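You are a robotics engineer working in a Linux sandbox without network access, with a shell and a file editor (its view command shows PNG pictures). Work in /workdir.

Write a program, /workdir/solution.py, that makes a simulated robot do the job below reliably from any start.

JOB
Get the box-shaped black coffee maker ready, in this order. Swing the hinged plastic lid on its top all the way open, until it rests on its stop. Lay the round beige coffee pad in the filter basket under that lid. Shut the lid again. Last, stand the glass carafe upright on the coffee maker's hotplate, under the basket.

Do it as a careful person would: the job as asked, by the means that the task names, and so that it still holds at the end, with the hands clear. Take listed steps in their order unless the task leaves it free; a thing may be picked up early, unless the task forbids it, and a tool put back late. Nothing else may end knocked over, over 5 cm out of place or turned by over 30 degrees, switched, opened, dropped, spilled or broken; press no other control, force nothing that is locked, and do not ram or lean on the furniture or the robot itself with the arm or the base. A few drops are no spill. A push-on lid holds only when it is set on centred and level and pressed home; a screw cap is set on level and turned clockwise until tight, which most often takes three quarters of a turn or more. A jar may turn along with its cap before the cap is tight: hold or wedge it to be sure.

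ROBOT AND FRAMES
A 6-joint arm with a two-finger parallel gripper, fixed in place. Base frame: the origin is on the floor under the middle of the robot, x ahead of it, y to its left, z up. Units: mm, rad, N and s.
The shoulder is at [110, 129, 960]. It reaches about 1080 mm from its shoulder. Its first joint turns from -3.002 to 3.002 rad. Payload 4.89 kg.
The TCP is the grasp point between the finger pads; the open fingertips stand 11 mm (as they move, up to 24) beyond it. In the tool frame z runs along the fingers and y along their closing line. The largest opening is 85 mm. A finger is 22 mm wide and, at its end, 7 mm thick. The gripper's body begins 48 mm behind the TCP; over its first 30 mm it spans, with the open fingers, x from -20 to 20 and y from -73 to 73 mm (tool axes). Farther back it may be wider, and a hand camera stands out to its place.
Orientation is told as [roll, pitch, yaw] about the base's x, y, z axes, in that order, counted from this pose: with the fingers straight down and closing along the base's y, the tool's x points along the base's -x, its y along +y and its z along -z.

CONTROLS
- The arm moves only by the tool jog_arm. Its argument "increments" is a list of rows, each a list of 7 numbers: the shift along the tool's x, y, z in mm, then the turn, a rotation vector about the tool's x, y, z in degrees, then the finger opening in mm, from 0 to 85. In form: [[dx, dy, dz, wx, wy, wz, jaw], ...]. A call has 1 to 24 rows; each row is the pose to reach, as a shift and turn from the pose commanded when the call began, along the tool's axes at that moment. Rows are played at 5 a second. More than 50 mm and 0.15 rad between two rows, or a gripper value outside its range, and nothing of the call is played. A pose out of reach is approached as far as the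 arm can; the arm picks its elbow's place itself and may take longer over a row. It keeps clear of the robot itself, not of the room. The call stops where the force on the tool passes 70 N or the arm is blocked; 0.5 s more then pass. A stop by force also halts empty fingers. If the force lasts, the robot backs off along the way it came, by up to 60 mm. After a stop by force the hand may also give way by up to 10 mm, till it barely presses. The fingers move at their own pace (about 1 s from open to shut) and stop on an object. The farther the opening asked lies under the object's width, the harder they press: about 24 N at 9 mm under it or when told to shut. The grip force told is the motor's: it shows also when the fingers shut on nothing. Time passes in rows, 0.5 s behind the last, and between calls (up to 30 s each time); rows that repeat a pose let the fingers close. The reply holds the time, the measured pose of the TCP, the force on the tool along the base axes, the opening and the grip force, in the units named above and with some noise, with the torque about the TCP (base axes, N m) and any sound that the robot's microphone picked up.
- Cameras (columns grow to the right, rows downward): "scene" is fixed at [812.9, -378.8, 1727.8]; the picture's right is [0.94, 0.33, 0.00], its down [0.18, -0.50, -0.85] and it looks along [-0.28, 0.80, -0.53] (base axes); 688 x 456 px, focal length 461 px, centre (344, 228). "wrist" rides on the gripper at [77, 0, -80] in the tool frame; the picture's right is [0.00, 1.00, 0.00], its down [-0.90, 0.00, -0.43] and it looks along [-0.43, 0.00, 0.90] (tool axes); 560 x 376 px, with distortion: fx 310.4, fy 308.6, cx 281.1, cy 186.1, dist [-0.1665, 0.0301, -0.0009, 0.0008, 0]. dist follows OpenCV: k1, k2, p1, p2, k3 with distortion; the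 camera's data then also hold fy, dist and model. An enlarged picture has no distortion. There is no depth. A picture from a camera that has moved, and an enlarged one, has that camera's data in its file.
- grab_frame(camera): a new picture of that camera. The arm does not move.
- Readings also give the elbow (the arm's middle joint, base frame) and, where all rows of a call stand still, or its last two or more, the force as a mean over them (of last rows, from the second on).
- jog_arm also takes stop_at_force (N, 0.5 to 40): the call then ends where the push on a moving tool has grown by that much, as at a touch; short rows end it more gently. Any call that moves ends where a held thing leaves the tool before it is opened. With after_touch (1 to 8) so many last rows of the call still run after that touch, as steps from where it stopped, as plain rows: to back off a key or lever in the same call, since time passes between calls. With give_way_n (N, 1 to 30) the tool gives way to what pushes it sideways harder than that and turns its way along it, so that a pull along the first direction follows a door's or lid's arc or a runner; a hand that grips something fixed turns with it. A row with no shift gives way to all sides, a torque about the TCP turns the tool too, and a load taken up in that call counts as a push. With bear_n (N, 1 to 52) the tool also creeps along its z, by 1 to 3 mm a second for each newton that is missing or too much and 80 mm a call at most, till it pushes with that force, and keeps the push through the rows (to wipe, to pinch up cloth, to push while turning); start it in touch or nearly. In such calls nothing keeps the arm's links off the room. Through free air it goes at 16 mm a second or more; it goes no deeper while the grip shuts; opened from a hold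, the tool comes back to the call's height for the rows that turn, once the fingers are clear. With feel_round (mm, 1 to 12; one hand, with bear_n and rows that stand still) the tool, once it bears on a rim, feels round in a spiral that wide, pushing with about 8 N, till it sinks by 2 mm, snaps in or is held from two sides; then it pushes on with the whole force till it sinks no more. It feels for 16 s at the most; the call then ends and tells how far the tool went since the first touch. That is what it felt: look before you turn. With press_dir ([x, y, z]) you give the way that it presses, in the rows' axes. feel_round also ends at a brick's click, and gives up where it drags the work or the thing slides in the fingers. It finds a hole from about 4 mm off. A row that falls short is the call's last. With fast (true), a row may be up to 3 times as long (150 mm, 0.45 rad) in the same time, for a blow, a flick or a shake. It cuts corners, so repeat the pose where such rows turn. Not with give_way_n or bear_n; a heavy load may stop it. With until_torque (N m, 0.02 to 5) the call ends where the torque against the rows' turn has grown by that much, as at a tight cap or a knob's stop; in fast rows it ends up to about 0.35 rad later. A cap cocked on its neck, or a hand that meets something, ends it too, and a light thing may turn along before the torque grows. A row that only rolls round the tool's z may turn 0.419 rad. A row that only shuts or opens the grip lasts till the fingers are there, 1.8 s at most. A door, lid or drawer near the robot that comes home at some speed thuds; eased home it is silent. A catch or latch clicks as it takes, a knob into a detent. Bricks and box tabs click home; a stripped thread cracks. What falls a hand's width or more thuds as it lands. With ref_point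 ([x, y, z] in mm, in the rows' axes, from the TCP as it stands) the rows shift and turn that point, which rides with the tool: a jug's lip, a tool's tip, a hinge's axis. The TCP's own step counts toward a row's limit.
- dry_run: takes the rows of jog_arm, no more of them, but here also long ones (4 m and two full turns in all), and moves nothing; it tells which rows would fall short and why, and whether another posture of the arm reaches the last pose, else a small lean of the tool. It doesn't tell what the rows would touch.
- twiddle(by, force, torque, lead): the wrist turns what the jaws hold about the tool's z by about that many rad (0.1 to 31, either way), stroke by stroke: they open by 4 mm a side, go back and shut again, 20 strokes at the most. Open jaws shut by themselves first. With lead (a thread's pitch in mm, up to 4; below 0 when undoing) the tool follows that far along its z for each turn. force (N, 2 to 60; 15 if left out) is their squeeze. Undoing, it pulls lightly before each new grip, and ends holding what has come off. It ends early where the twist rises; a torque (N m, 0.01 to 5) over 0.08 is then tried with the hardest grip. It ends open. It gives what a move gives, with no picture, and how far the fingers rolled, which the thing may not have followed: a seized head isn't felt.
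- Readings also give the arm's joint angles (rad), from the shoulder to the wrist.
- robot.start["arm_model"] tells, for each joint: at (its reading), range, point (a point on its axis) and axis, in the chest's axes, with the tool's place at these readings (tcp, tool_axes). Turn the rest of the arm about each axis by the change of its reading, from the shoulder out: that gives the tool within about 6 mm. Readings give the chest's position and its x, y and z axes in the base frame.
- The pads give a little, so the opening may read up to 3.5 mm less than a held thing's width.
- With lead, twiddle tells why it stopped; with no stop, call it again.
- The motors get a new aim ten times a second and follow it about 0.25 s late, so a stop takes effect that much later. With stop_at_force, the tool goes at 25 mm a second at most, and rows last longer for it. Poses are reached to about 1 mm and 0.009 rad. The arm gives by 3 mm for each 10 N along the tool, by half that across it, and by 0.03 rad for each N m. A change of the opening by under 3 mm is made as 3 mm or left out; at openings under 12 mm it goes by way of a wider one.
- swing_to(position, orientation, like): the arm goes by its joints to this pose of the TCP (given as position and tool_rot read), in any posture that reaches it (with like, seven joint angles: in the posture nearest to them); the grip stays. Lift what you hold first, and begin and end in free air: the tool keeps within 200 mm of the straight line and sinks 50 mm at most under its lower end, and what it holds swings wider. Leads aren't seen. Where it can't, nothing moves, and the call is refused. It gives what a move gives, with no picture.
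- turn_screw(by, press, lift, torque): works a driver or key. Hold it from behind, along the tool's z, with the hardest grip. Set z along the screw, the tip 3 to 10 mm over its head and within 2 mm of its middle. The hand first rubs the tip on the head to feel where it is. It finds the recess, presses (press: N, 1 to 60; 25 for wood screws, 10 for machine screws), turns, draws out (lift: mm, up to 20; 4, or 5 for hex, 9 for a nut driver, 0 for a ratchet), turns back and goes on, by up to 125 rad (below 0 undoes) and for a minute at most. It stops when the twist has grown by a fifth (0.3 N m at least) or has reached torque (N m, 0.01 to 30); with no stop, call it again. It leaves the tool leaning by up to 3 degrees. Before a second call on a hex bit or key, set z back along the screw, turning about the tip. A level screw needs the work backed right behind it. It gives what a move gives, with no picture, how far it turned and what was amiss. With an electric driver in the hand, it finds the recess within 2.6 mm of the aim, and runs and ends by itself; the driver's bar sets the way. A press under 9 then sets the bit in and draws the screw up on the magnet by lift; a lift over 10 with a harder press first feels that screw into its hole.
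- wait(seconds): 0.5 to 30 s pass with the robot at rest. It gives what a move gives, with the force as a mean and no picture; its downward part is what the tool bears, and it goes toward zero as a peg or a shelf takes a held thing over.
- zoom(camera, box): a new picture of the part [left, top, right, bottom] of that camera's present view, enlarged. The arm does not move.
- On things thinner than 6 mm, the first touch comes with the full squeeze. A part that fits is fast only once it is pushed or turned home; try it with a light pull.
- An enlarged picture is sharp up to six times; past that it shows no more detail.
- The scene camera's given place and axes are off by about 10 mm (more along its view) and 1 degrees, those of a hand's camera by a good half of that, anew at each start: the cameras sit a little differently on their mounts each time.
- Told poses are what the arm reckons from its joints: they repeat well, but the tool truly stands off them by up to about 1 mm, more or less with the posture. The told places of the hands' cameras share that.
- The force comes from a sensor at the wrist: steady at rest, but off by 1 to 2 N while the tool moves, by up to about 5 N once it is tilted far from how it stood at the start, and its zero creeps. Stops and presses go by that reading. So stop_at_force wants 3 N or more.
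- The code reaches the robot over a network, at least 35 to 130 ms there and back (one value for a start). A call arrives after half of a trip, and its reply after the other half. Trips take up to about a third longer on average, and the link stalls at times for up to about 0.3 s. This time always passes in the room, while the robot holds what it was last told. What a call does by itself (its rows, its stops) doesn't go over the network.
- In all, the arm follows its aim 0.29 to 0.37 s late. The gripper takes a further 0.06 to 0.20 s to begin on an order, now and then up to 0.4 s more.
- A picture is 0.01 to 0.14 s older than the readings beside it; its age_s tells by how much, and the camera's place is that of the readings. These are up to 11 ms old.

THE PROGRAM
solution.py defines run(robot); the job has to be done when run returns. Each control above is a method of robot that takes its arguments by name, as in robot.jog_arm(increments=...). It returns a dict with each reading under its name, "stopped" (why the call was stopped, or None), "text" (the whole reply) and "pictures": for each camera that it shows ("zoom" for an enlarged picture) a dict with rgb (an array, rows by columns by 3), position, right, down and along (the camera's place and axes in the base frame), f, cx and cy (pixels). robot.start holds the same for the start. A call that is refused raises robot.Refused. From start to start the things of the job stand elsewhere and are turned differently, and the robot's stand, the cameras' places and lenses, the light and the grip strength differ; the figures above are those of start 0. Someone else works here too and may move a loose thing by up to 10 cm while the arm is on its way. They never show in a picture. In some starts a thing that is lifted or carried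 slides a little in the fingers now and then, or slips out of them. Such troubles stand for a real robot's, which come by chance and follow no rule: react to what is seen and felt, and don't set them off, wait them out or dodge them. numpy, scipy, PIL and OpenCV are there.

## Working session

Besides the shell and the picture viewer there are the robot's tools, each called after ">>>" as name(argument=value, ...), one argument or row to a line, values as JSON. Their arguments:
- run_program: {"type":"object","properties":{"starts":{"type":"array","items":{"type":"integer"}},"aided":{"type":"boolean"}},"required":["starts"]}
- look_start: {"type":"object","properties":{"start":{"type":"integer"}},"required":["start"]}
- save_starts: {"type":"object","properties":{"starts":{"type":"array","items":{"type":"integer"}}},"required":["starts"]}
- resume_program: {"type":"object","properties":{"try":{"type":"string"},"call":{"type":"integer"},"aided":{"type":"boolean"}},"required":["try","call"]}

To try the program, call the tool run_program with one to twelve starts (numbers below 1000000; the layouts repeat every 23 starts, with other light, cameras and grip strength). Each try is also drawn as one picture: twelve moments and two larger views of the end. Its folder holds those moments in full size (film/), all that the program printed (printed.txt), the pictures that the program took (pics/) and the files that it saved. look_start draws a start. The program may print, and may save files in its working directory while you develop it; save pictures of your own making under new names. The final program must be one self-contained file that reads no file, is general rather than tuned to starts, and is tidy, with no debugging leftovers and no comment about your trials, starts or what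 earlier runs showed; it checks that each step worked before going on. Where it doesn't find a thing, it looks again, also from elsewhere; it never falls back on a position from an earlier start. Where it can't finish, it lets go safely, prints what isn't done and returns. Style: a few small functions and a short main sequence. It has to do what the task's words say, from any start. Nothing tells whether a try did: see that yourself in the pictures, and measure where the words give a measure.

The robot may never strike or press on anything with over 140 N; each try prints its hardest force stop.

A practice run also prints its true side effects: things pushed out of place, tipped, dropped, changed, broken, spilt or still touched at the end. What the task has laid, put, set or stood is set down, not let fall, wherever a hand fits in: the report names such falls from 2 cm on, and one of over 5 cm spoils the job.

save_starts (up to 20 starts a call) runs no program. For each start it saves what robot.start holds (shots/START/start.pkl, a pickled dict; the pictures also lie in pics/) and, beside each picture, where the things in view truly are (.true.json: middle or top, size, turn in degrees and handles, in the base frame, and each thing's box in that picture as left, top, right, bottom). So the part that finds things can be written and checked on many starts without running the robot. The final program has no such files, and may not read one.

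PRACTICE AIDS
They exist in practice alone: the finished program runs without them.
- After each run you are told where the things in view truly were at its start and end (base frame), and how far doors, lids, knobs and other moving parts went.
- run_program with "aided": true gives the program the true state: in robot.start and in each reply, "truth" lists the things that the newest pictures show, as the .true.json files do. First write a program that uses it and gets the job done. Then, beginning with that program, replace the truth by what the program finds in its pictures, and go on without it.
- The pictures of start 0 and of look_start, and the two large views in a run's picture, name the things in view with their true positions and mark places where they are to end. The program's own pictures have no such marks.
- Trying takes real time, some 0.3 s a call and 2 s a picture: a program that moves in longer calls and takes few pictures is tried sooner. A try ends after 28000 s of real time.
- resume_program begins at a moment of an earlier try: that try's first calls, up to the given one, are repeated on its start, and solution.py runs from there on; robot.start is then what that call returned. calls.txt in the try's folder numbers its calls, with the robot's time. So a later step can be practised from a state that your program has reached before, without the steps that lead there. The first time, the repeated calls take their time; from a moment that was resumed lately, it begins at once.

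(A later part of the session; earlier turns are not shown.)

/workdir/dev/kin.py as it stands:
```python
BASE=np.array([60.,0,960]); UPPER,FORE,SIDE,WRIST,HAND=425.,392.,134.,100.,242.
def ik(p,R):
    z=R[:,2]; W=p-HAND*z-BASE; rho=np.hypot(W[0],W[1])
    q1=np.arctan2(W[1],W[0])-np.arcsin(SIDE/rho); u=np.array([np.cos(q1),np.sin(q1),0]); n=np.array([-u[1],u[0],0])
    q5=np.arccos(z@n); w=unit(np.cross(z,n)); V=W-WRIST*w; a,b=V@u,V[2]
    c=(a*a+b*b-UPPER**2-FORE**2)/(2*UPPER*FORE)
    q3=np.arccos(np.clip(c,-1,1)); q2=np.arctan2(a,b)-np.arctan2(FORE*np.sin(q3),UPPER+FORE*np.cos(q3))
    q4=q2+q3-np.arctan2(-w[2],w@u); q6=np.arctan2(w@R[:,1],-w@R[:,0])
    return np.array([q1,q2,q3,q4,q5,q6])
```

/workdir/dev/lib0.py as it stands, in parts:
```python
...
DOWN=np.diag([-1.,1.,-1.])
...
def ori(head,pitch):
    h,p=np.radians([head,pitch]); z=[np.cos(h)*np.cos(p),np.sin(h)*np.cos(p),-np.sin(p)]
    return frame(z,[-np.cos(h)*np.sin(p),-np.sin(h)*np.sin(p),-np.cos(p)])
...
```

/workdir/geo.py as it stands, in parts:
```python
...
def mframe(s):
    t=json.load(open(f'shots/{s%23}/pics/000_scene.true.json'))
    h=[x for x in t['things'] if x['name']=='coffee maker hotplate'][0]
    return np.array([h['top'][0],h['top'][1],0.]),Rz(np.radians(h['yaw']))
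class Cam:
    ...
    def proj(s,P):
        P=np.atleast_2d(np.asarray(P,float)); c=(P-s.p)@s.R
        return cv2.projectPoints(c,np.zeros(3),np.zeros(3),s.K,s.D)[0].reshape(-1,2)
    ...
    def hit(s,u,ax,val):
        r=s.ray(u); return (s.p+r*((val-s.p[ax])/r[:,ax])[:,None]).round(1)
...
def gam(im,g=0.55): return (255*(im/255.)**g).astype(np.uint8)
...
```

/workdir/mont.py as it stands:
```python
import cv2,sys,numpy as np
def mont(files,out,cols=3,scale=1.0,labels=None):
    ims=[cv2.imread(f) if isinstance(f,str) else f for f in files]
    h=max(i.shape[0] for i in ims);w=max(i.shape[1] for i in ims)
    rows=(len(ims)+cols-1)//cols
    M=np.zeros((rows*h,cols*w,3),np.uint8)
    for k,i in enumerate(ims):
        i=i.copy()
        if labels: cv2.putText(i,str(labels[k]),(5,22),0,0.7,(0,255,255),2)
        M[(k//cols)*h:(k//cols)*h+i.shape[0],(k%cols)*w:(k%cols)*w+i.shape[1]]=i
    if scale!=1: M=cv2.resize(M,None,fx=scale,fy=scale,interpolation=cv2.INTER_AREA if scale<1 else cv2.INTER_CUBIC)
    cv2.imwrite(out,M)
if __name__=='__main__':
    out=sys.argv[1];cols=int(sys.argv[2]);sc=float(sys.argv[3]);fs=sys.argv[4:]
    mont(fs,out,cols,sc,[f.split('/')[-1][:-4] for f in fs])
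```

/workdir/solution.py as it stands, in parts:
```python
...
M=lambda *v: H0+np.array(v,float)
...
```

View /workdir/v/a.png

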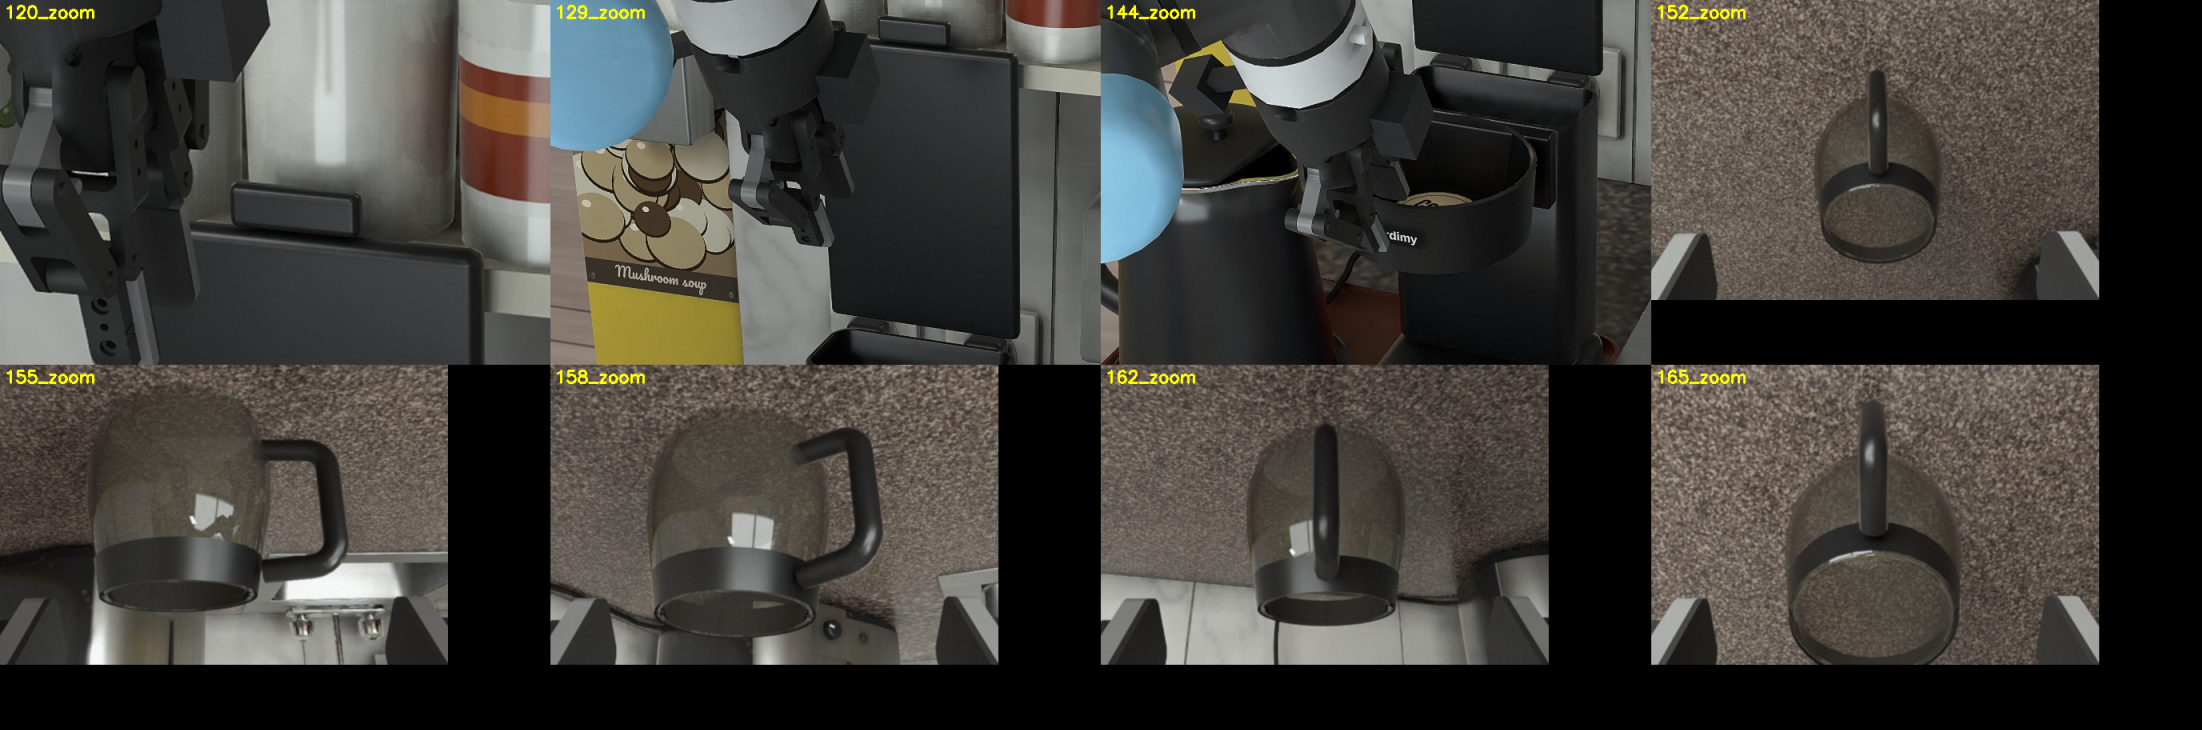

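```bash
cd /workdir; cat > t.py <<'E'
exec(open('dev/lib0.py').read());exec(open('dev/kin.py').read())
from geo import *
seen=set()
for s in range(23):
    H,RM=mframe(s); k=tuple((RM.T@(np.array([60,0,0])-H))[:2].round(-1))
    if k in seen: continue
    seen.add(k); o=[]
    for head in (90,70):
        ok=[]
        for ph in range(0,70,5):
            R=RM@ori(head,ph)
            q=ik(H+RM@[0,115,1385]-24*R[:,2],R); q2=ik(H+RM@[0,-70,1150]-24*R[:,2],R);q3=ik(H+RM@[0,-20,1300]-24*R[:,2],R)
            if q[2]>0.3 and min(q[4],q2[4],q3[4])>0.3 and q2[2]<2.6: ok.append(ph)
        o.append((ok[0],ok[-1]))
    R=RM@ori(90,90); print(s,np.array(k),o,'basket',ik(H+RM@[0,-22,1190],R)[2].round(2))
w=[Cam('runs/007_start0/pics/'+n) for n in ('155_zoom','158_zoom','162_zoom','165_zoom','152_zoom')]
h=np.array([np.cos(np.radians(-160)),np.sin(np.radians(-160)),0]);Rc=np.column_stack([h,np.cross([0,0,1],h),[0,0,1]])
for c in w: c.p=Rc.T@(c.p-[914,310,910]);c.R=Rc.T@c.R
def draw(c,rings,han,sc=2):
    im=cv2.resize(gam(c.im,.7),None,fx=sc,fy=sc,interpolation=cv2.INTER_CUBIC);t=np.linspace(0,6.283,40)
    P=[np.c_[r*np.cos(t),r*np.sin(t),0*t+z] for r,z in rings]+[np.array([[x,0,z] for x,z in han])]
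    for p in P:
        for u in (c.proj(p)+.5)*sc-.5: cv2.circle(im,tuple(u.round().astype(int)),1,(0,255,255),-1)
    return im[:,150:950]
c=w[0];U=lambda u:(np.array(u)-[0,365])/0.8
print(c.hit(U([[265,450],[322,452],[335,555],[322,569],[265,573],[346,550],[338,460],[87,490],[270,490],[95,548],[260,548],[98,595],[259,595]]),1,0))
from mont import mont
mont([draw(c,[(46,112),(50,90),(55,45),(48,0)],[(55,30),(91,30),(96,98),(48,102)]) for c in w[:4]],'v/a.png',2)
E
python3 t.py
```

```text
0 [-330. -630.] [(0, 50), (0, 50)] basket 0.82
1 [-380. -630.] [(0, 45), (0, 45)] basket 0.69
2 [-390. -570.] [(10, 50), (0, 55)] basket 0.91
3 [-400. -590.] [(10, 45), (0, 50)] basket 0.82
4 [-430. -530.] [(15, 50), (0, 55)] basket 0.94
7 [-330. -580.] [(0, 55), (0, 55)] basket 1.01
9 [-400. -490.] [(20, 60), (0, 60)] basket 1.14
10 [-380. -580.] [(10, 50), (0, 55)] basket 0.9
11 [-380. -530.] [(15, 55), (0, 60)] basket 1.06
12 [-450. -490.] [(20, 55), (0, 60)] basket 1.02
13 [-390. -520.] [(15, 55), (0, 60)] basket 1.07
14 [-330. -530.] [(15, 60), (0, 65)] basket 1.16
15 [ -50. -690.] [(0, 50), (0, 50)] basket 0.93
17 [-300. -440.] [(20, 65), (15, 65)] basket 1.43
22 [ -50. -590.] [(0, 65), (0, 65)] basket 1.28
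[[ 34.    0.   25.8]
 [ 67.3   0.   33.3]
 [ 68.3   0.   95.2]
 [ 60.9   0.  102.1]
 [ 30.1   0.  101.3]
 [ 74.2   0.   93.1]
 [ 75.6  -0.   40. ]
 [-88.1  -0.   33.3]
 [ 35.6   0.   52.5]
 [-78.   -0.   74.9]
 [ 28.    0.   86.8]
 [-73.1   0.  105.1]
 [ 26.2   0.  113.1]]
```

View /workdir/v/a.png

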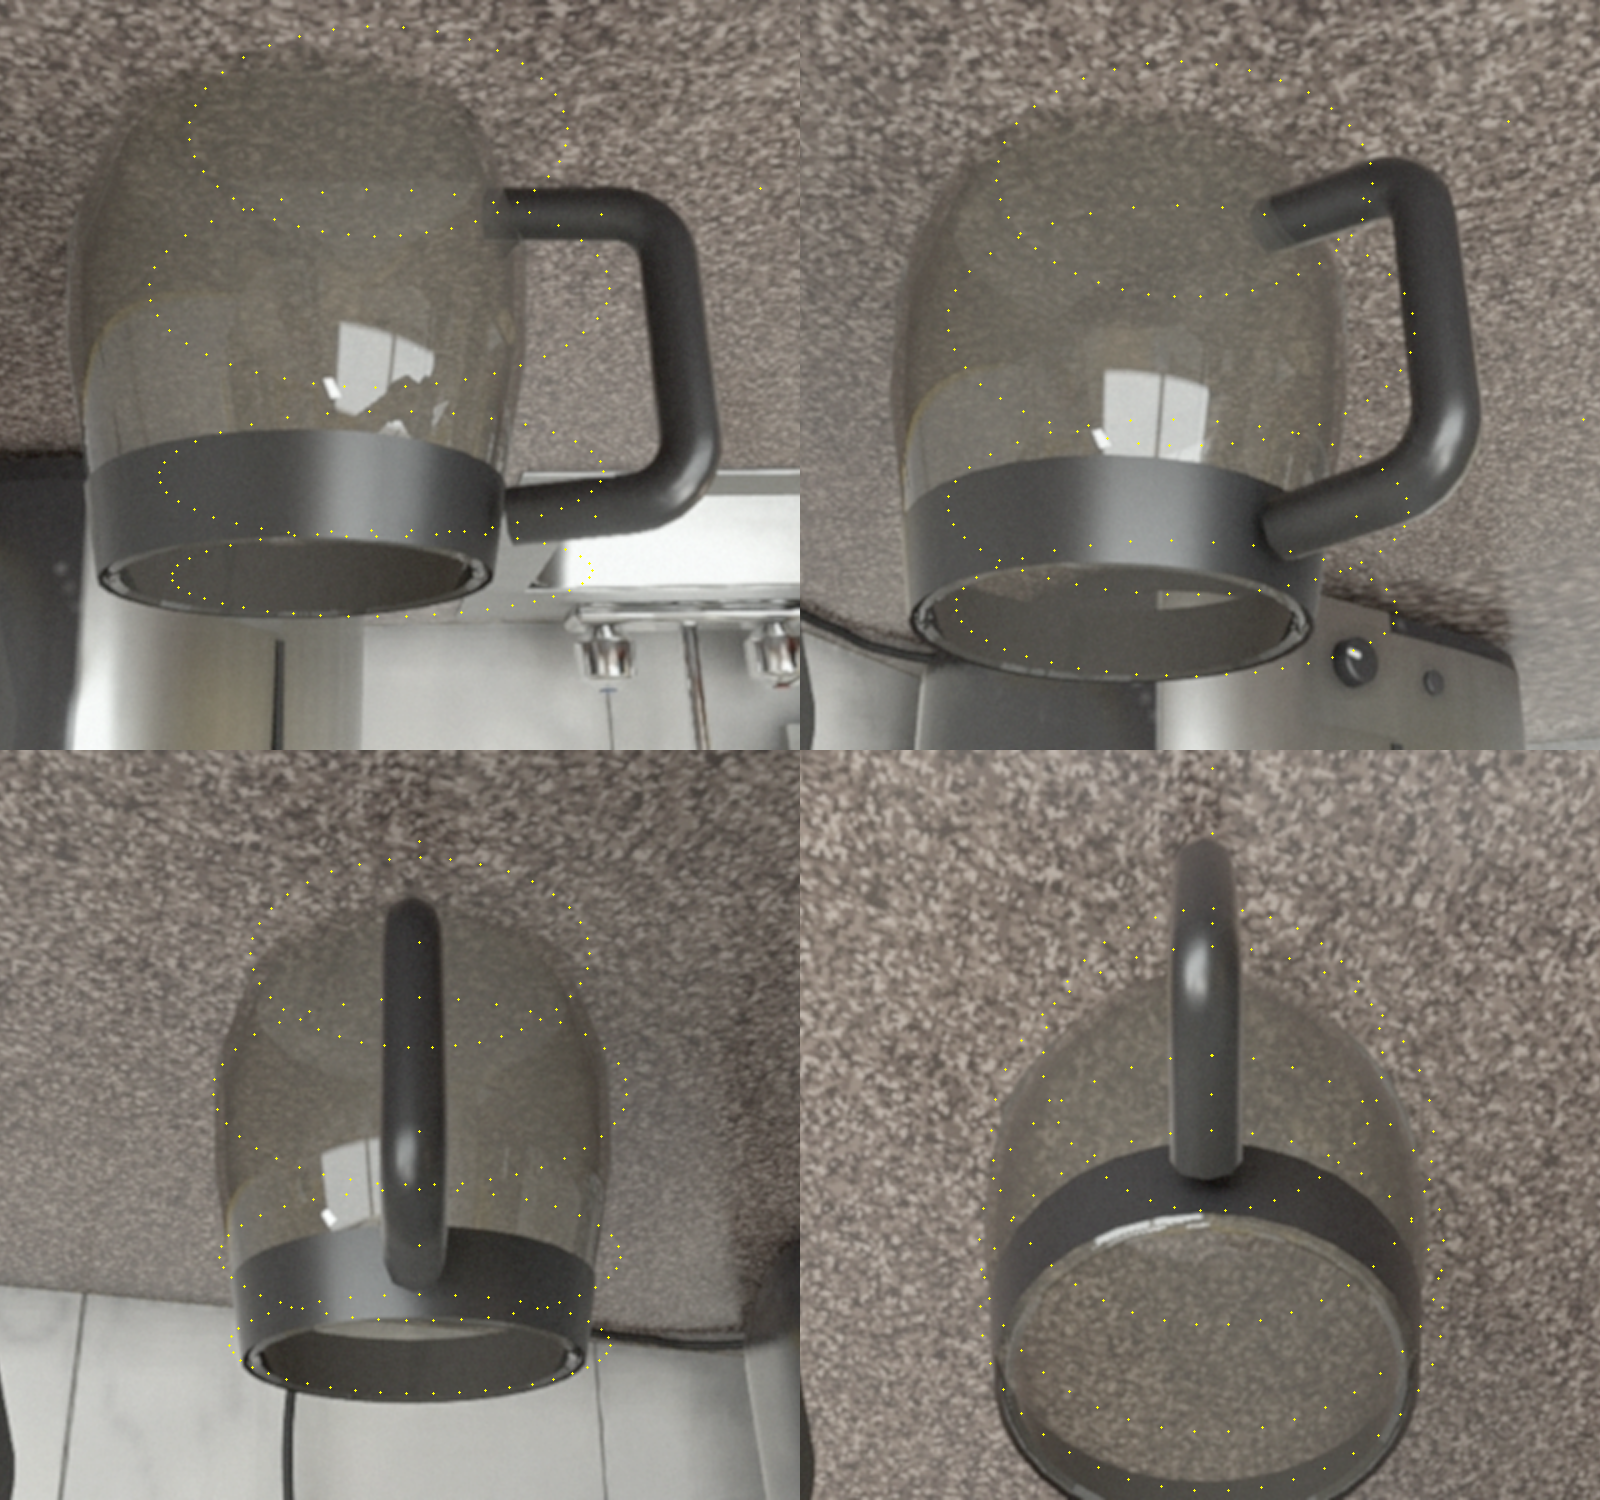

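```bash
cd /workdir; cat > t.py <<'E'
exec(open('dev/lib0.py').read())
from geo import *
from mont import mont
ims=[]
for s in range(12):
    d=pickle.load(open(f'shots/{s}/start.pkl','rb'));R=Rot.from_euler('xyz',d['tool_rot']).as_matrix()@DOWN
    c=Cam(f'shots/{s}/pics/000_wrist');print(s,(R.T@(c.p-d['position'])).round(1),(R.T@c.R[:,2]).round(3),c.K[[0,1,0,1],[0,1,2,2]],c.D,c.im.shape)
    im=c.im.copy()
    for sg in (-1,1):
        for P in [(11,42.5,11),(-11,42.5,11),(11,42.5,-26.5),(11,49.5,11)]:
            u=c.proj(np.array(d['position'])+R@(np.array(P)*[1,sg,1]))[0];cv2.circle(im,tuple(u.round().astype(int)),1,(0,0,255),-1)
    ims.append(im[190:,60:500])
mont(ims,'v/a.png',3,1.4,list(range(12)))
E
python3 t.py
```

```text
0 [ 78.3  -0.1 -80.1] [-0.431 -0.001  0.903] [310.4 308.6 281.1 186.1] [-0.1665  0.0301 -0.0009  0.0008  0.    ] (376, 560, 3)
1 [ 76.1  -1.  -80.2] [-0.43   0.     0.903] [310.4 308.6 281.1 186.1] [-0.1665  0.0301 -0.0009  0.0008  0.    ] (376, 560, 3)
2 [ 76.1   1.2 -80.1] [-0.43  -0.     0.903] [310.4 308.6 281.1 186.1] [-0.1665  0.0301 -0.0009  0.0008  0.    ] (376, 560, 3)
3 [ 76.8   0.8 -80.1] [-0.43  -0.001  0.903] [310.4 308.6 281.1 186.1] [-0.1665  0.0301 -0.0009  0.0008  0.    ] (376, 560, 3)
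4 [ 72.8  -0.2 -74.8] [-0.432  0.     0.902] [310.4 308.6 281.1 186.1] [-0.1665  0.0301 -0.0009  0.0008  0.    ] (376, 560, 3)
5 [ 77.6   0.  -80.3] [-0.429  0.001  0.903] [310.4 308.6 281.1 186.1] [-0.1665  0.0301 -0.0009  0.0008  0.    ] (376, 560, 3)
6 [ 77.1   1.4 -80.2] [-0.428  0.001  0.904] [310.4 308.6 281.1 186.1] [-0.1665  0.0301 -0.0009  0.0008  0.    ] (376, 560, 3)
7 [ 77.    1.6 -80.2] [-0.43   0.     0.903] [310.4 308.6 281.1 186.1] [-0.1665  0.0301 -0.0009  0.0008  0.    ] (376, 560, 3)
8 [ 76.1   0.7 -80.1] [-0.43   0.003  0.903] [310.4 308.6 281.1 186.1] [-0.1665  0.0301 -0.0009  0.0008  0.    ] (376, 560, 3)
9 [ 76.3   0.9 -80.3] [-0.43   0.001  0.903] [310.4 308.6 281.1 186.1] [-0.1665  0.0301 -0.0009  0.0008  0.    ] (376, 560, 3)
10 [ 76.1  -0.8 -80.1] [-0.43   0.001  0.903] [310.4 308.6 281.1 186.1] [-0.1665  0.0301 -0.0009  0.0008  0.    ] (376, 560, 3)
11 [ 75.6  -0.4 -79.9] [-0.43  -0.001  0.903] [310.4 308.6 281.1 186.1] [-0.1665  0.0301 -0.0009  0.0008  0.    ] (376, 560, 3)
```

View /workdir/v/a.png

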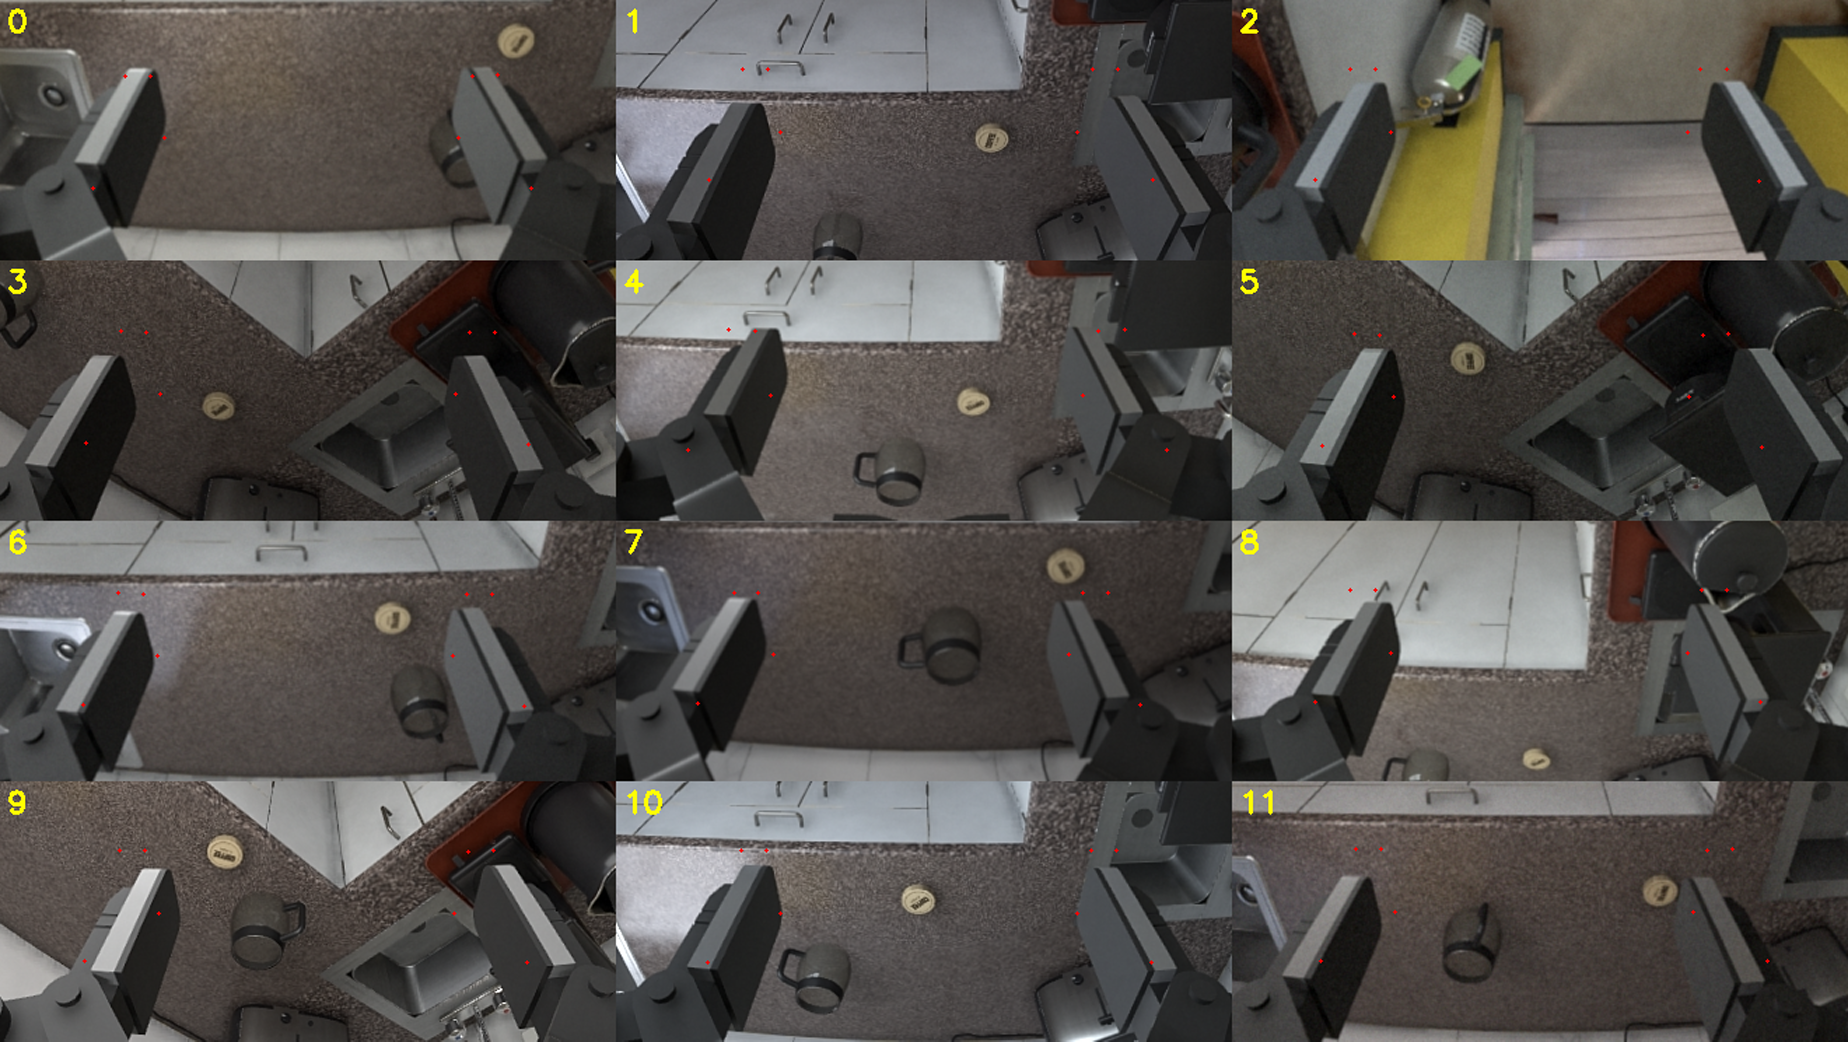

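```bash
mkdir -p /workdir/src; cd /workdir; cat > src/a_geometry.py <<'E'
"""Get the coffee maker ready: open its lid, lay the pad in, shut the lid, stand the carafe on the hotplate.

Lengths are in mm and poses are 4 x 4 matrices. The coffee maker's frame has its origin on the counter under the
middle of the hotplate, x to its right and y to its back. The carafe's frame has its origin in the middle of its
foot and x towards its handle.
"""
import itertools

import cv2
import numpy as np
from scipy.optimize import least_squares
from scipy.spatial.transform import Rotation

UP = np.array([0.0, 0.0, 1.0])


class Trouble(Exception):
    """A step did not work."""


# ---------------------------------------------------------------- geometry

def unit(v):
    return v / np.linalg.norm(v, axis=-1, keepdims=True)


def pose(position=(0, 0, 0), turn=(0, 0, 0)):
    """A pose from a position and a rotation, given as a matrix or as a rotation vector."""
    T = np.eye(4)
    T[:3, :3] = turn if np.ndim(turn) == 2 else Rotation.from_rotvec(np.array(turn, float)).as_matrix()
    T[:3, 3] = position
    return T


def standing(x, y, z, degrees=0.0):
    return pose((x, y, z), (0, 0, np.radians(degrees)))


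def inverse(T):
    return np.linalg.inv(T)


def carry(T, points):
    return np.asarray(points, float) @ T[:3, :3].T + T[:3, 3]


def heading(v):
    return np.degrees(np.arctan2(v[1], v[0]))


def wrap(degrees):
    return (degrees + 180) % 360 - 180


def offset(A, B):
    """The shift and the rotation vector that lead from pose A to pose B, in A's axes."""
    D = inverse(A) @ B
    return D[:3, 3], Rotation.from_matrix(D[:3, :3]).as_rotvec()


def apart(A, B):
    return tuple(np.linalg.norm(part) for part in offset(A, B))


def line(corners, step=40.0, turn_step=0.12):
    """Poses along straight lines through the corners, without the first one."""
    poses = []
    for A, B in zip(corners, corners[1:]):
        shift, turn = offset(A, B)
        n = int(max(np.linalg.norm(shift) / step, np.linalg.norm(turn) / turn_step)) + 1
        poses += [A @ pose(shift * k / n, turn * k / n) for k in range(1, n + 1)]
    return poses


def hand_pose(point, azimuth, pitch, roll=0.0):
    """The hand pointing along an azimuth and pitched down. Unrolled, it closes level, with its camera below."""
    return pose(point, Rotation.from_euler("ZYZ", [azimuth, 90 + pitch, roll], degrees=True).as_matrix())


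def raised(T, height):
    return pose((0, 0, height)) @ T


def drawn_back(T, distance):
    return T @ pose((0, 0, -distance))


def ring(radius, z, n=48, x=0.0, y=0.0):
    a = np.arange(n) * 2 * np.pi / n
    return np.column_stack([x + radius * np.cos(a), y + radius * np.sin(a), np.full(n, float(z))])


def lattice(xs, ys, zs):
    return np.array(list(itertools.product(xs, ys, zs)), float)


def rounded(corners, radius):
    """Points on the convex body that reaches `radius` beyond the corners."""
    ball = np.vstack([ring(np.cos(a), np.sin(a), 12) for a in np.radians([-90, -60, -30, 0, 30, 60, 90])])
    return (np.asarray(corners, float)[:, None] + radius * ball).reshape(-1, 3)


E
cat > src/b_arm.py <<'E'
# ---------------------------------------------------------------- the arm and the room

SHOULDER = np.array([60.0, 0.0, 960.0])
UPPER_ARM, FOREARM, SIDESTEP, WRIST, HAND = 425.0, 392.0, 134.0, 100.0, 242.0
JOINT_RANGE = np.array([[-2.8, -1.5, 0.25, -1.0, 0.3, -2.95], [2.8, 1.85, 2.7, 4.6, 2.8, 2.95]])
CAMERA_MOUNT = pose((77, 0, -80), Rotation.from_euler("YZ", [-25.5, 90], degrees=True).as_matrix())
HAND_BALLS = np.array([[0, 0, -85, 42], [0, 0, -125, 42], [0, 0, -165, 45], [0, 0, -205, 45], [0, 0, -242, 55],
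                       [83, 0, -93, 26], [55, 0, -112, 18], [-50, 0, -92, 28], [0, 48, -58, 26], [0, -48, -58, 26]])
JAW_OPEN = 85.0


def fingertip(opening):
    """How far the fingertips stand beyond the TCP at an opening."""
    return np.sqrt(57.15 ** 2 - (opening / 2 - 5) ** 2) - 32.4


def joints_for(poses):
    """The joint angles, with elbow and wrist up, for a list of tool poses; the elbow is straight if out of reach."""
    T = np.asarray(poses).reshape(-1, 4, 4)
    x, y, z = T[:, :3, 0], T[:, :3, 1], T[:, :3, 2]
    centre = T[:, :3, 3] - HAND * z - SHOULDER
    q1 = np.arctan2(centre[:, 1], centre[:, 0]) - np.arcsin(np.minimum(SIDESTEP / np.hypot(*centre[:, :2].T), 1))
    out = np.column_stack([np.cos(q1), np.sin(q1), 0 * q1])
    side = np.cross(UP, out)
    axis = unit(np.cross(z, side))
    a, b = ((centre - WRIST * axis) * out).sum(1), (centre - WRIST * axis)[:, 2]
    q3 = np.arccos(np.clip((a * a + b * b - UPPER_ARM ** 2 - FOREARM ** 2) / (2 * UPPER_ARM * FOREARM), -1, 1))
    q2 = np.arctan2(a, b) - np.arctan2(FOREARM * np.sin(q3), UPPER_ARM + FOREARM * np.cos(q3))
    q4 = (q2 + q3 + np.arctan2(axis[:, 2], (axis * out).sum(1)) + 1.3) % (2 * np.pi) - 1.3
    q6 = np.arctan2((axis * y).sum(1), -(axis * x).sum(1))
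    return np.column_stack([q1, q2, q3, q4, np.arccos((z * side).sum(1)), q6])


def links_at(joints):
    """The tool poses, and balls (x, y, z, radius) that wrap the arm and the hand, for rows of joint angles."""
    q1, q2, q3, q4, q5, q6 = joints.T[:, :, None]
    out = np.hstack([np.cos(q1), np.sin(q1), 0 * q1])
    side = np.cross(UP, out)
    elbow = SHOULDER + UPPER_ARM * (out * np.sin(q2) + UP * np.cos(q2))
    wrist = elbow + FOREARM * (out * np.sin(q2 + q3) + UP * np.cos(q2 + q3))
    axis = out * np.cos(q2 + q3 - q4) - UP * np.sin(q2 + q3 - q4)
    z = side * np.cos(q5) - np.cross(axis, side) * np.sin(q5)
    x = -axis * np.cos(q6) + np.cross(z, axis) * np.sin(q6)
    T = np.tile(np.eye(4), (len(joints), 1, 1))
    T[:, :3] = np.stack([x, np.cross(z, x), z, wrist + SIDESTEP * side + WRIST * axis + HAND * z], axis=2)
    middles = [SHOULDER + (elbow - SHOULDER) * k + SIDESTEP * side for k in np.linspace(0, 1, 6)]
    middles += [elbow + (wrist - elbow) * k for k in np.linspace(0, 1, 7)] + [wrist + SIDESTEP * side]
    middles += [T[:, :3] @ np.append(ball[:3], 1) for ball in HAND_BALLS]
    radii = np.array([70, 55, 55, 55, 55, 70, 65, 48, 45, 45, 45, 45, 55, 58, *HAND_BALLS[:, 3]], float)
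    return T, np.dstack([np.stack(middles, axis=1), np.tile(radii, (len(joints), 1))])


def block(frame, xs, ys, zs):
    """A box as (pose of its middle, half sizes)."""
    limits = np.array([xs, ys, zs], float)
    return frame @ pose(limits.mean(1)), (limits[:, 1] - limits[:, 0]) / 2


def furniture(machine):
    """The counters, walls, cupboards and appliances round the coffee maker."""
    return [block(machine, (-290, 870), (-155, 440), (-910, 0)),
            block(machine, (250, 870), (-2000, 440), (-910, 0)),
            block(machine, (850, 1000), (-2000, 440), (0, 1500)),
            block(machine, (-290, 870), (330, 600), (0, 1500)),
            block(machine, (-255, 275), (119, 440), (424, 1500)),
            block(machine @ standing(270, 101, 0, -45), (0, 390), (-35, 400), (424, 1500)),
            block(machine, (520, 870), (-685, -170), (455, 1500)),
            block(machine @ standing(520, 150, 0, -62), (0, 280), (-15, 260), (0, 205)),
            block(machine, (170, 340), (150, 380), (0, 215)),
            block(machine, (-315, -85), (-105, 90), (0, 250))]


def gap(balls, blocks):
    """For each row of balls, the least distance to the blocks."""
    least = np.full(len(balls), np.inf)
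    for middle, half in blocks:
        beyond = np.abs(carry(inverse(middle), balls[..., :3])) - half
        distance = np.linalg.norm(np.maximum(beyond, 0), axis=-1) + np.minimum(beyond.max(-1), 0)
        least = np.minimum(least, (distance - balls[..., 3]).min(1))
    return least


def clearance(joints, blocks, load=None):
    """For each row of joint angles, how far the arm (and a load of balls in the tool frame) keeps off things."""
    T, balls = links_at(joints)
    own = np.linalg.norm(balls[:, :10, None, :3] - balls[:, None, 14:, :3], axis=-1)
    own = (own - balls[:, :10, None, 3] - balls[:, None, 14:, 3]).min((1, 2))
    if load is not None:
        middles = np.einsum("nij,kj->nki", T[:, :3, :3], load[:, :3]) + T[:, None, :3, 3]
        balls = np.hstack([balls, np.dstack([middles, np.tile(load[:, 3], (len(T), 1))])])
    inside = ((joints >= JOINT_RANGE[0]) & (joints <= JOINT_RANGE[1])).all(1)
    return np.where(inside, np.minimum(gap(balls, blocks), own + 15), -np.inf)


def passable(poses, blocks, margin=12.0):
    """Whether the arm can follow these poses without a jump and keep its distance."""
    joints = joints_for(poses)
    return (np.abs(np.diff(joints, axis=0)) < 0.6).all() and clearance(joints, blocks).min() >= margin


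def joint_route(start, goal, blocks, load, margin=35.0):
    """Joint angles that lead from start to goal, directly or by the shortest clear detour."""
    def leg(a, b):
        return np.linspace(a, b, int(np.abs(b - a).max() / 0.04) + 2)

    def clear(route):
        room = clearance(route, blocks, load)
        travelled = np.append(0, np.cumsum(np.abs(np.diff(route[:, :5], axis=0)).max(1)))
        needed = np.minimum(room[0] - 2 + 60 * travelled, room[-1] - 2 + 60 * (travelled[-1] - travelled))
        return np.isfinite(room).all() and (room >= np.minimum(needed, margin)).all()

    start = np.clip(start, *JOINT_RANGE)
    if clear(leg(start, goal)):
        return leg(start, goal)
    rng = np.random.default_rng(0)
    spread = rng.uniform(0.05, 0.6, (3000, 1))
    vias = start + (goal - start) * rng.random((3000, 1)) + rng.normal(size=(3000, 6)) * spread
    vias = vias[clearance(vias, blocks, load) >= margin]
    for via in sorted(vias, key=lambda v: np.linalg.norm(v - start) + np.linalg.norm(v - goal))[:600]:
        route = np.vstack([leg(start, via), leg(via, goal)[1:]])
        if clear(route):
            return route
    raise Trouble("there is no clear way for the arm")


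class Arm:
    """Moves the tool to poses in the base frame and keeps the latest readings."""

    def __init__(self, robot):
        self.robot = robot
        self.jaw = JAW_OPEN
        self.read(robot.start)

    def read(self, reply):
        turn = Rotation.from_euler("xyz", reply["tool_rot"]).as_matrix() @ np.diag([-1.0, 1.0, -1.0])
        self.tool = pose(reply["position"], turn)
        self.force = np.array(reply["force"], float)
        self.opening = reply["opening"]
        self.stopped = reply["stopped"]

    def play(self, poses, **options):
        rows = []
        for T in poses:
            shift, turn = offset(self.tool, T)
            rows.append([*shift.tolist(), *np.degrees(turn).tolist(), float(self.jaw)])
        self.read(self.robot.jog_arm(increments=rows, **options))

    def follow(self, corners, step=40.0, touch=None):
        """Go through the corners in straight lines. Tells whether something stopped the tool on the way."""
        options = {"stop_at_force": touch} if touch else {}
        ahead = line([self.tool, *corners], step, min(0.12, step / 200))
        while ahead:
            lead_in = line([self.tool, ahead[0]], 48.0, 0.14)
            count = max(25 - len(lead_in), 1)
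            self.play((lead_in + ahead[1:count])[:24], **options)
            ahead = ahead[count:]
            if self.stopped:
                return True
        return False

    def move(self, *corners, step=40.0, touch=None):
        """Go through the corners, on a way that should be free."""
        if self.follow(corners, step, touch):
            raise Trouble("the arm was stopped on its way")
        distance, angle = apart(self.tool, corners[-1])
        if distance > 8 or angle > 0.08:
            raise Trouble("the arm fell short")

    def travel(self, goal, blocks):
        """Go to a pose through free air, round the blocks."""
        fingers = np.array([[0, side * (self.jaw / 2 + 4), z, 14] for side in (-1, 1) for z in (8, -20)])
        poses = links_at(joint_route(joints_for(self.tool)[0], joints_for(goal)[0], blocks, fingers))[0]
        corners = [self.tool]
        for T, following in zip(poses, poses[1:]):
            distance, angle = apart(corners[-1], following)
            if distance > 39 or angle > 0.115:
                corners.append(T)
        self.move(*corners[1:], goal)

    def set_jaw(self, opening):
        self.jaw = float(np.clip(opening, 0, JAW_OPEN))
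        self.play([self.tool] * 4)


E
cat > t.py <<'E'
exec(open('src/a_geometry.py').read());exec(open('src/b_arm.py').read())
import pickle
rng=np.random.default_rng(0);q=rng.uniform(*JOINT_RANGE,(1000,6));q[:,1]=np.abs(q[:,1])*.5;q[:,2]*=.7;q[:,0]*=.5
T,b=links_at(q);print(np.percentile(np.abs(joints_for(T)-q).max(1),[50,80,99]))
d=pickle.load(open('shots/1/start.pkl','rb'))
class R: start=d
a=Arm(R);print(joints_for(a.tool),d['joint angles']);print(hand_pose((0,0,0),0,90).round(2),CAMERA_MOUNT.round(3))
E
python3 t.py
cat > dev/common.py <<'E'
import pickle
np.set_printoptions(suppress=True,precision=1,linewidth=200)
def truth(rep): return {t['name']:t for t in (rep['truth']['things'] if isinstance(rep['truth'],dict) else rep['truth'])}
def true_machine(T):
    h=T['coffee maker hotplate']; return standing(h['top'][0],h['top'][1],910,h['yaw'])
def true_carafe(T):
    c=T['coffee carafe']; return standing(c['centre'][0],c['centre'][1],c['foot_top_z'][0],c['yaw'])@pose((-23.5,0,0))
E
cat > dev/g1.py <<'E'
def eye_pose(target, distance, azimuth, pitch, roll=0.0):
    camera = drawn_back(hand_pose(target, azimuth, pitch, roll), distance) @ standing(0, 0, 0, 90)
    return camera @ inverse(CAMERA_MOUNT)
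def run(robot):
    arm=Arm(robot); T=truth(robot.start); M=true_machine(T); C=true_carafe(T); P=np.array(T['coffee pad']['centre'])
    blocks=furniture(M)+[block(M,(-75,75),(-90,142),(0,248)),block(C,(-55,102),(-55,55),(0,112))]
    data=dict(truth=T,pics={})
    def shot(name,target,dist,az,pitch,roll=0,zoom=None):
        for dp in (0,-10,-20,-30):
            G=eye_pose(target,dist,az,pitch+dp,roll)
            if clearance(joints_for(G),blocks)[0]>30: break
        else: print(name,'unreachable'); return
        try: arm.travel(G,blocks)
        except Trouble as e: print(name,e,arm.stopped,joints_for(G)*57.3,joints_for(arm.tool)*57.3); return
        r=robot.grab_frame(camera='wrist'); data['pics'][name]=(r['pictures']['wrist'],arm.tool,truth(r))
        if zoom: r=robot.zoom(camera='wrist',box=zoom); data['pics'][name+'z']=(r['pictures']['zoom'],arm.tool,truth(r))
        if dp: print(name,'dp',dp)
    m=heading(M[:3,0])
    shot('m0',carry(M,(0,20,170)),480,m+90,40,zoom=[140,70,420,258])
    S=carry(M,(380,-330,0)); az=heading(S-SHOULDER)
    for k,(da,pitch,roll) in enumerate([(0,65,0),(-45,55,-35),(45,55,35),(0,40,0),(0,65,80),(0,65,-80)]): shot(f'k{k}',S,340,az+da,pitch,roll)
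    az=heading(P-SHOULDER); shot('p0',P,330,az,60,zoom=[190,125,370,246])
    c=carry(C,(0,0,70)); az=heading(c-SHOULDER); shot('c0',c,330,az,55,zoom=[140,92,420,280]); shot('c1',c,260,az+20,40,zoom=[140,92,420,280])
    shot('m1',carry(M,(0,20,170)),380,m+90,35,zoom=[140,50,420,290])
    shot('m2',carry(M,(0,20,150)),400,m+125,15,zoom=[140,50,420,290])
    shot('m3',carry(M,(0,0,150)),380,m+90,5,zoom=[140,50,420,290])
    pickle.dump(data,open('data.pkl','wb'))
E
cat src/a_geometry.py src/b_arm.py dev/common.py dev/g1.py > solution.py
```

```text
[2.80684367 4.60814229 5.85351568]
[[0.62177763 0.05533089 0.48848447 0.54381536 1.57079633 0.62177763]] [0.621, 0.056, 0.0, 0.489, 0.543, 1.571, 0.621]
[[-1.  0.  0.  0.]
 [ 0.  1.  0.  0.]
 [-0.  0. -1.  0.]
 [ 0.  0.  0.  1.]] [[  0.     -0.903  -0.431  77.   ]
 [  1.      0.      0.      0.   ]
 [  0.     -0.431   0.903 -80.   ]
 [  0.      0.      0.      1.   ]]
```

```bash
cd /workdir; sed -i 's/x = -axis \* np.cos(q6) + np.cross(z, axis)/x = -axis * np.cos(q6) - np.cross(z, axis)/' src/b_arm.py; python3 t.py | head -1; cat src/a_geometry.py src/b_arm.py dev/common.py dev/g1.py > solution.py
```

```text
[4.44089210e-16 8.88178420e-16 3.61211061e-15]
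```

>>> run_program(
  starts=[1,15],
  aided=true,
)

```text
start 1: the program ran to its end; ended at 42 s after 34 calls; force stops 0; side effects: none; picture: runs/008_start1/film.png
truly, at the start (base frame, mm): coffee maker lid middle [442.0, 668.0, 1152.0], turned to -0.0 degrees (shut 0.0, open 88.0); coffee pad middle [785.0, 423.0, 918.0], turned 169.0 degrees; coffee carafe middle [1089.0, 82.0, 966.0], turned -19.0 degrees; coffee maker hotplate top [442.0, 632.0, 948.0], turned 0.0 degrees
truly, at the end (base frame, mm): coffee maker lid middle [442.0, 668.0, 1152.0], turned to -0.0 degrees (shut 0.0, open 88.0); coffee pad middle [785.0, 423.0, 918.0], turned 169.0 degrees; coffee carafe middle [1089.0, 82.0, 966.0], turned -19.0 degrees; coffee maker hotplate top [442.0, 632.0, 948.0], turned 0.0 degrees; coffee maker power switch middle [477.0, 554.0, 926.0], turned to -0.0 degrees (shut 0.0, open 50.0); kettle lid middle [269.0, 627.0, 1130.0], turned to -0.0 degrees (shut 0.0, open 82.0); coffee maker middle [442.0, 669.0, 1030.0], turned 0.0 degrees; kettle middle [242.0, 632.0, 1029.0], turned 172.0 degrees; coffee tray middle [346.0, 647.0, 918.0], turned 0.0 degrees; kettle base middle [273.0, 627.0, 926.0], turned 172.0 degrees
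truly, parts that move: coffee maker lid turns from 0 (shut) to 88 (open) degrees: -0 at the start, -0 to -0 on the way, -0 at the end; kettle lid turns from 0 (shut) to 82 (open) degrees: -0 at the start, -0 to -0 on the way, -0 at the end; coffee maker power switch turns from 0 (shut) to 50 (open) degrees: -0 at the start, -0 to -0 on the way, -0 at the end; toaster browning dial turns from 0 (shut) to 250 (open) degrees: 100 at the start, 100 to 100 on the way, 100 at the end; toaster cancel button slides from 0 (shut) to 2 (open) mm: -0 at the start, -0 to -0 on the way, -0 at the end
c0 dp -10
c1 dp -10

start 15: the program ran to its end; ended at 46 s after 34 calls; force stops 0; side effects: none; picture: runs/008_start15/film.png
truly, at the start (base frame, mm): coffee maker lid middle [608.0, 478.0, 1152.0], turned to -0.0 degrees (shut 0.0, open 88.0); coffee pad middle [781.0, -220.0, 918.0], turned 8.0 degrees; coffee carafe middle [430.0, -348.0, 966.0], turned 10.0 degrees; coffee maker hotplate top [583.0, 453.0, 948.0], turned -45.0 degrees
truly, at the end (base frame, mm): coffee maker lid middle [608.0, 478.0, 1152.0], turned to -0.0 degrees (shut 0.0, open 88.0); coffee pad middle [781.0, -220.0, 918.0], turned 8.0 degrees; coffee carafe middle [430.0, -348.0, 966.0], turned 10.0 degrees; coffee maker hotplate top [583.0, 453.0, 948.0], turned -45.0 degrees; coffee maker power switch middle [552.0, 373.0, 926.0], turned to -0.0 degrees (shut 0.0, open 50.0); kettle lid middle [457.0, 572.0, 1130.0], turned to -0.0 degrees (shut 0.0, open 82.0); coffee maker middle [609.0, 479.0, 1030.0], turned -45.0 degrees; kettle middle [441.0, 594.0, 1029.0], turned 127.0 degrees; coffee tray middle [525.0, 531.0, 918.0], turned -45.0 degrees; kettle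 base middle [460.0, 569.0, 926.0], turned 127.0 degrees
truly, parts that move: coffee maker lid turns from 0 (shut) to 88 (open) degrees: -0 at the start, -0 to -0 on the way, -0 at the end; kettle lid turns from 0 (shut) to 82 (open) degrees: -0 at the start, -0 to -0 on the way, -0 at the end; coffee maker power switch turns from 0 (shut) to 50 (open) degrees: -0 at the start, -0 to -0 on the way, -0 at the end; crockery cupboard cutlery drawer slides from 0 (shut) to 440 (open) mm: 0 at the start, 0 to 0 on the way, 0 at the end; toaster browning dial turns from 0 (shut) to 250 (open) degrees: 100 at the start, 100 to 100 on the way, 100 at the end
k2 dp -10
p0 dp -20
```

```bash
cd /workdir; ls runs/008_start1; cat > t.py <<'E'
import pickle,cv2
from mont import mont
d=pickle.load(open('runs/008_start1/data.pkl','rb'))['pics']
ks=[k for k in d if k not in ('p0','c0','c1','m1','m2','m3','m0z')]
mont([d[k][0]['rgb'][...,::-1] for k in ks],'v/a.png',4,0.85,ks)
E
python3 t.py
```

```text
calls.txt
data.pkl
film
film.png
pics
printed.txt
solution.py
```

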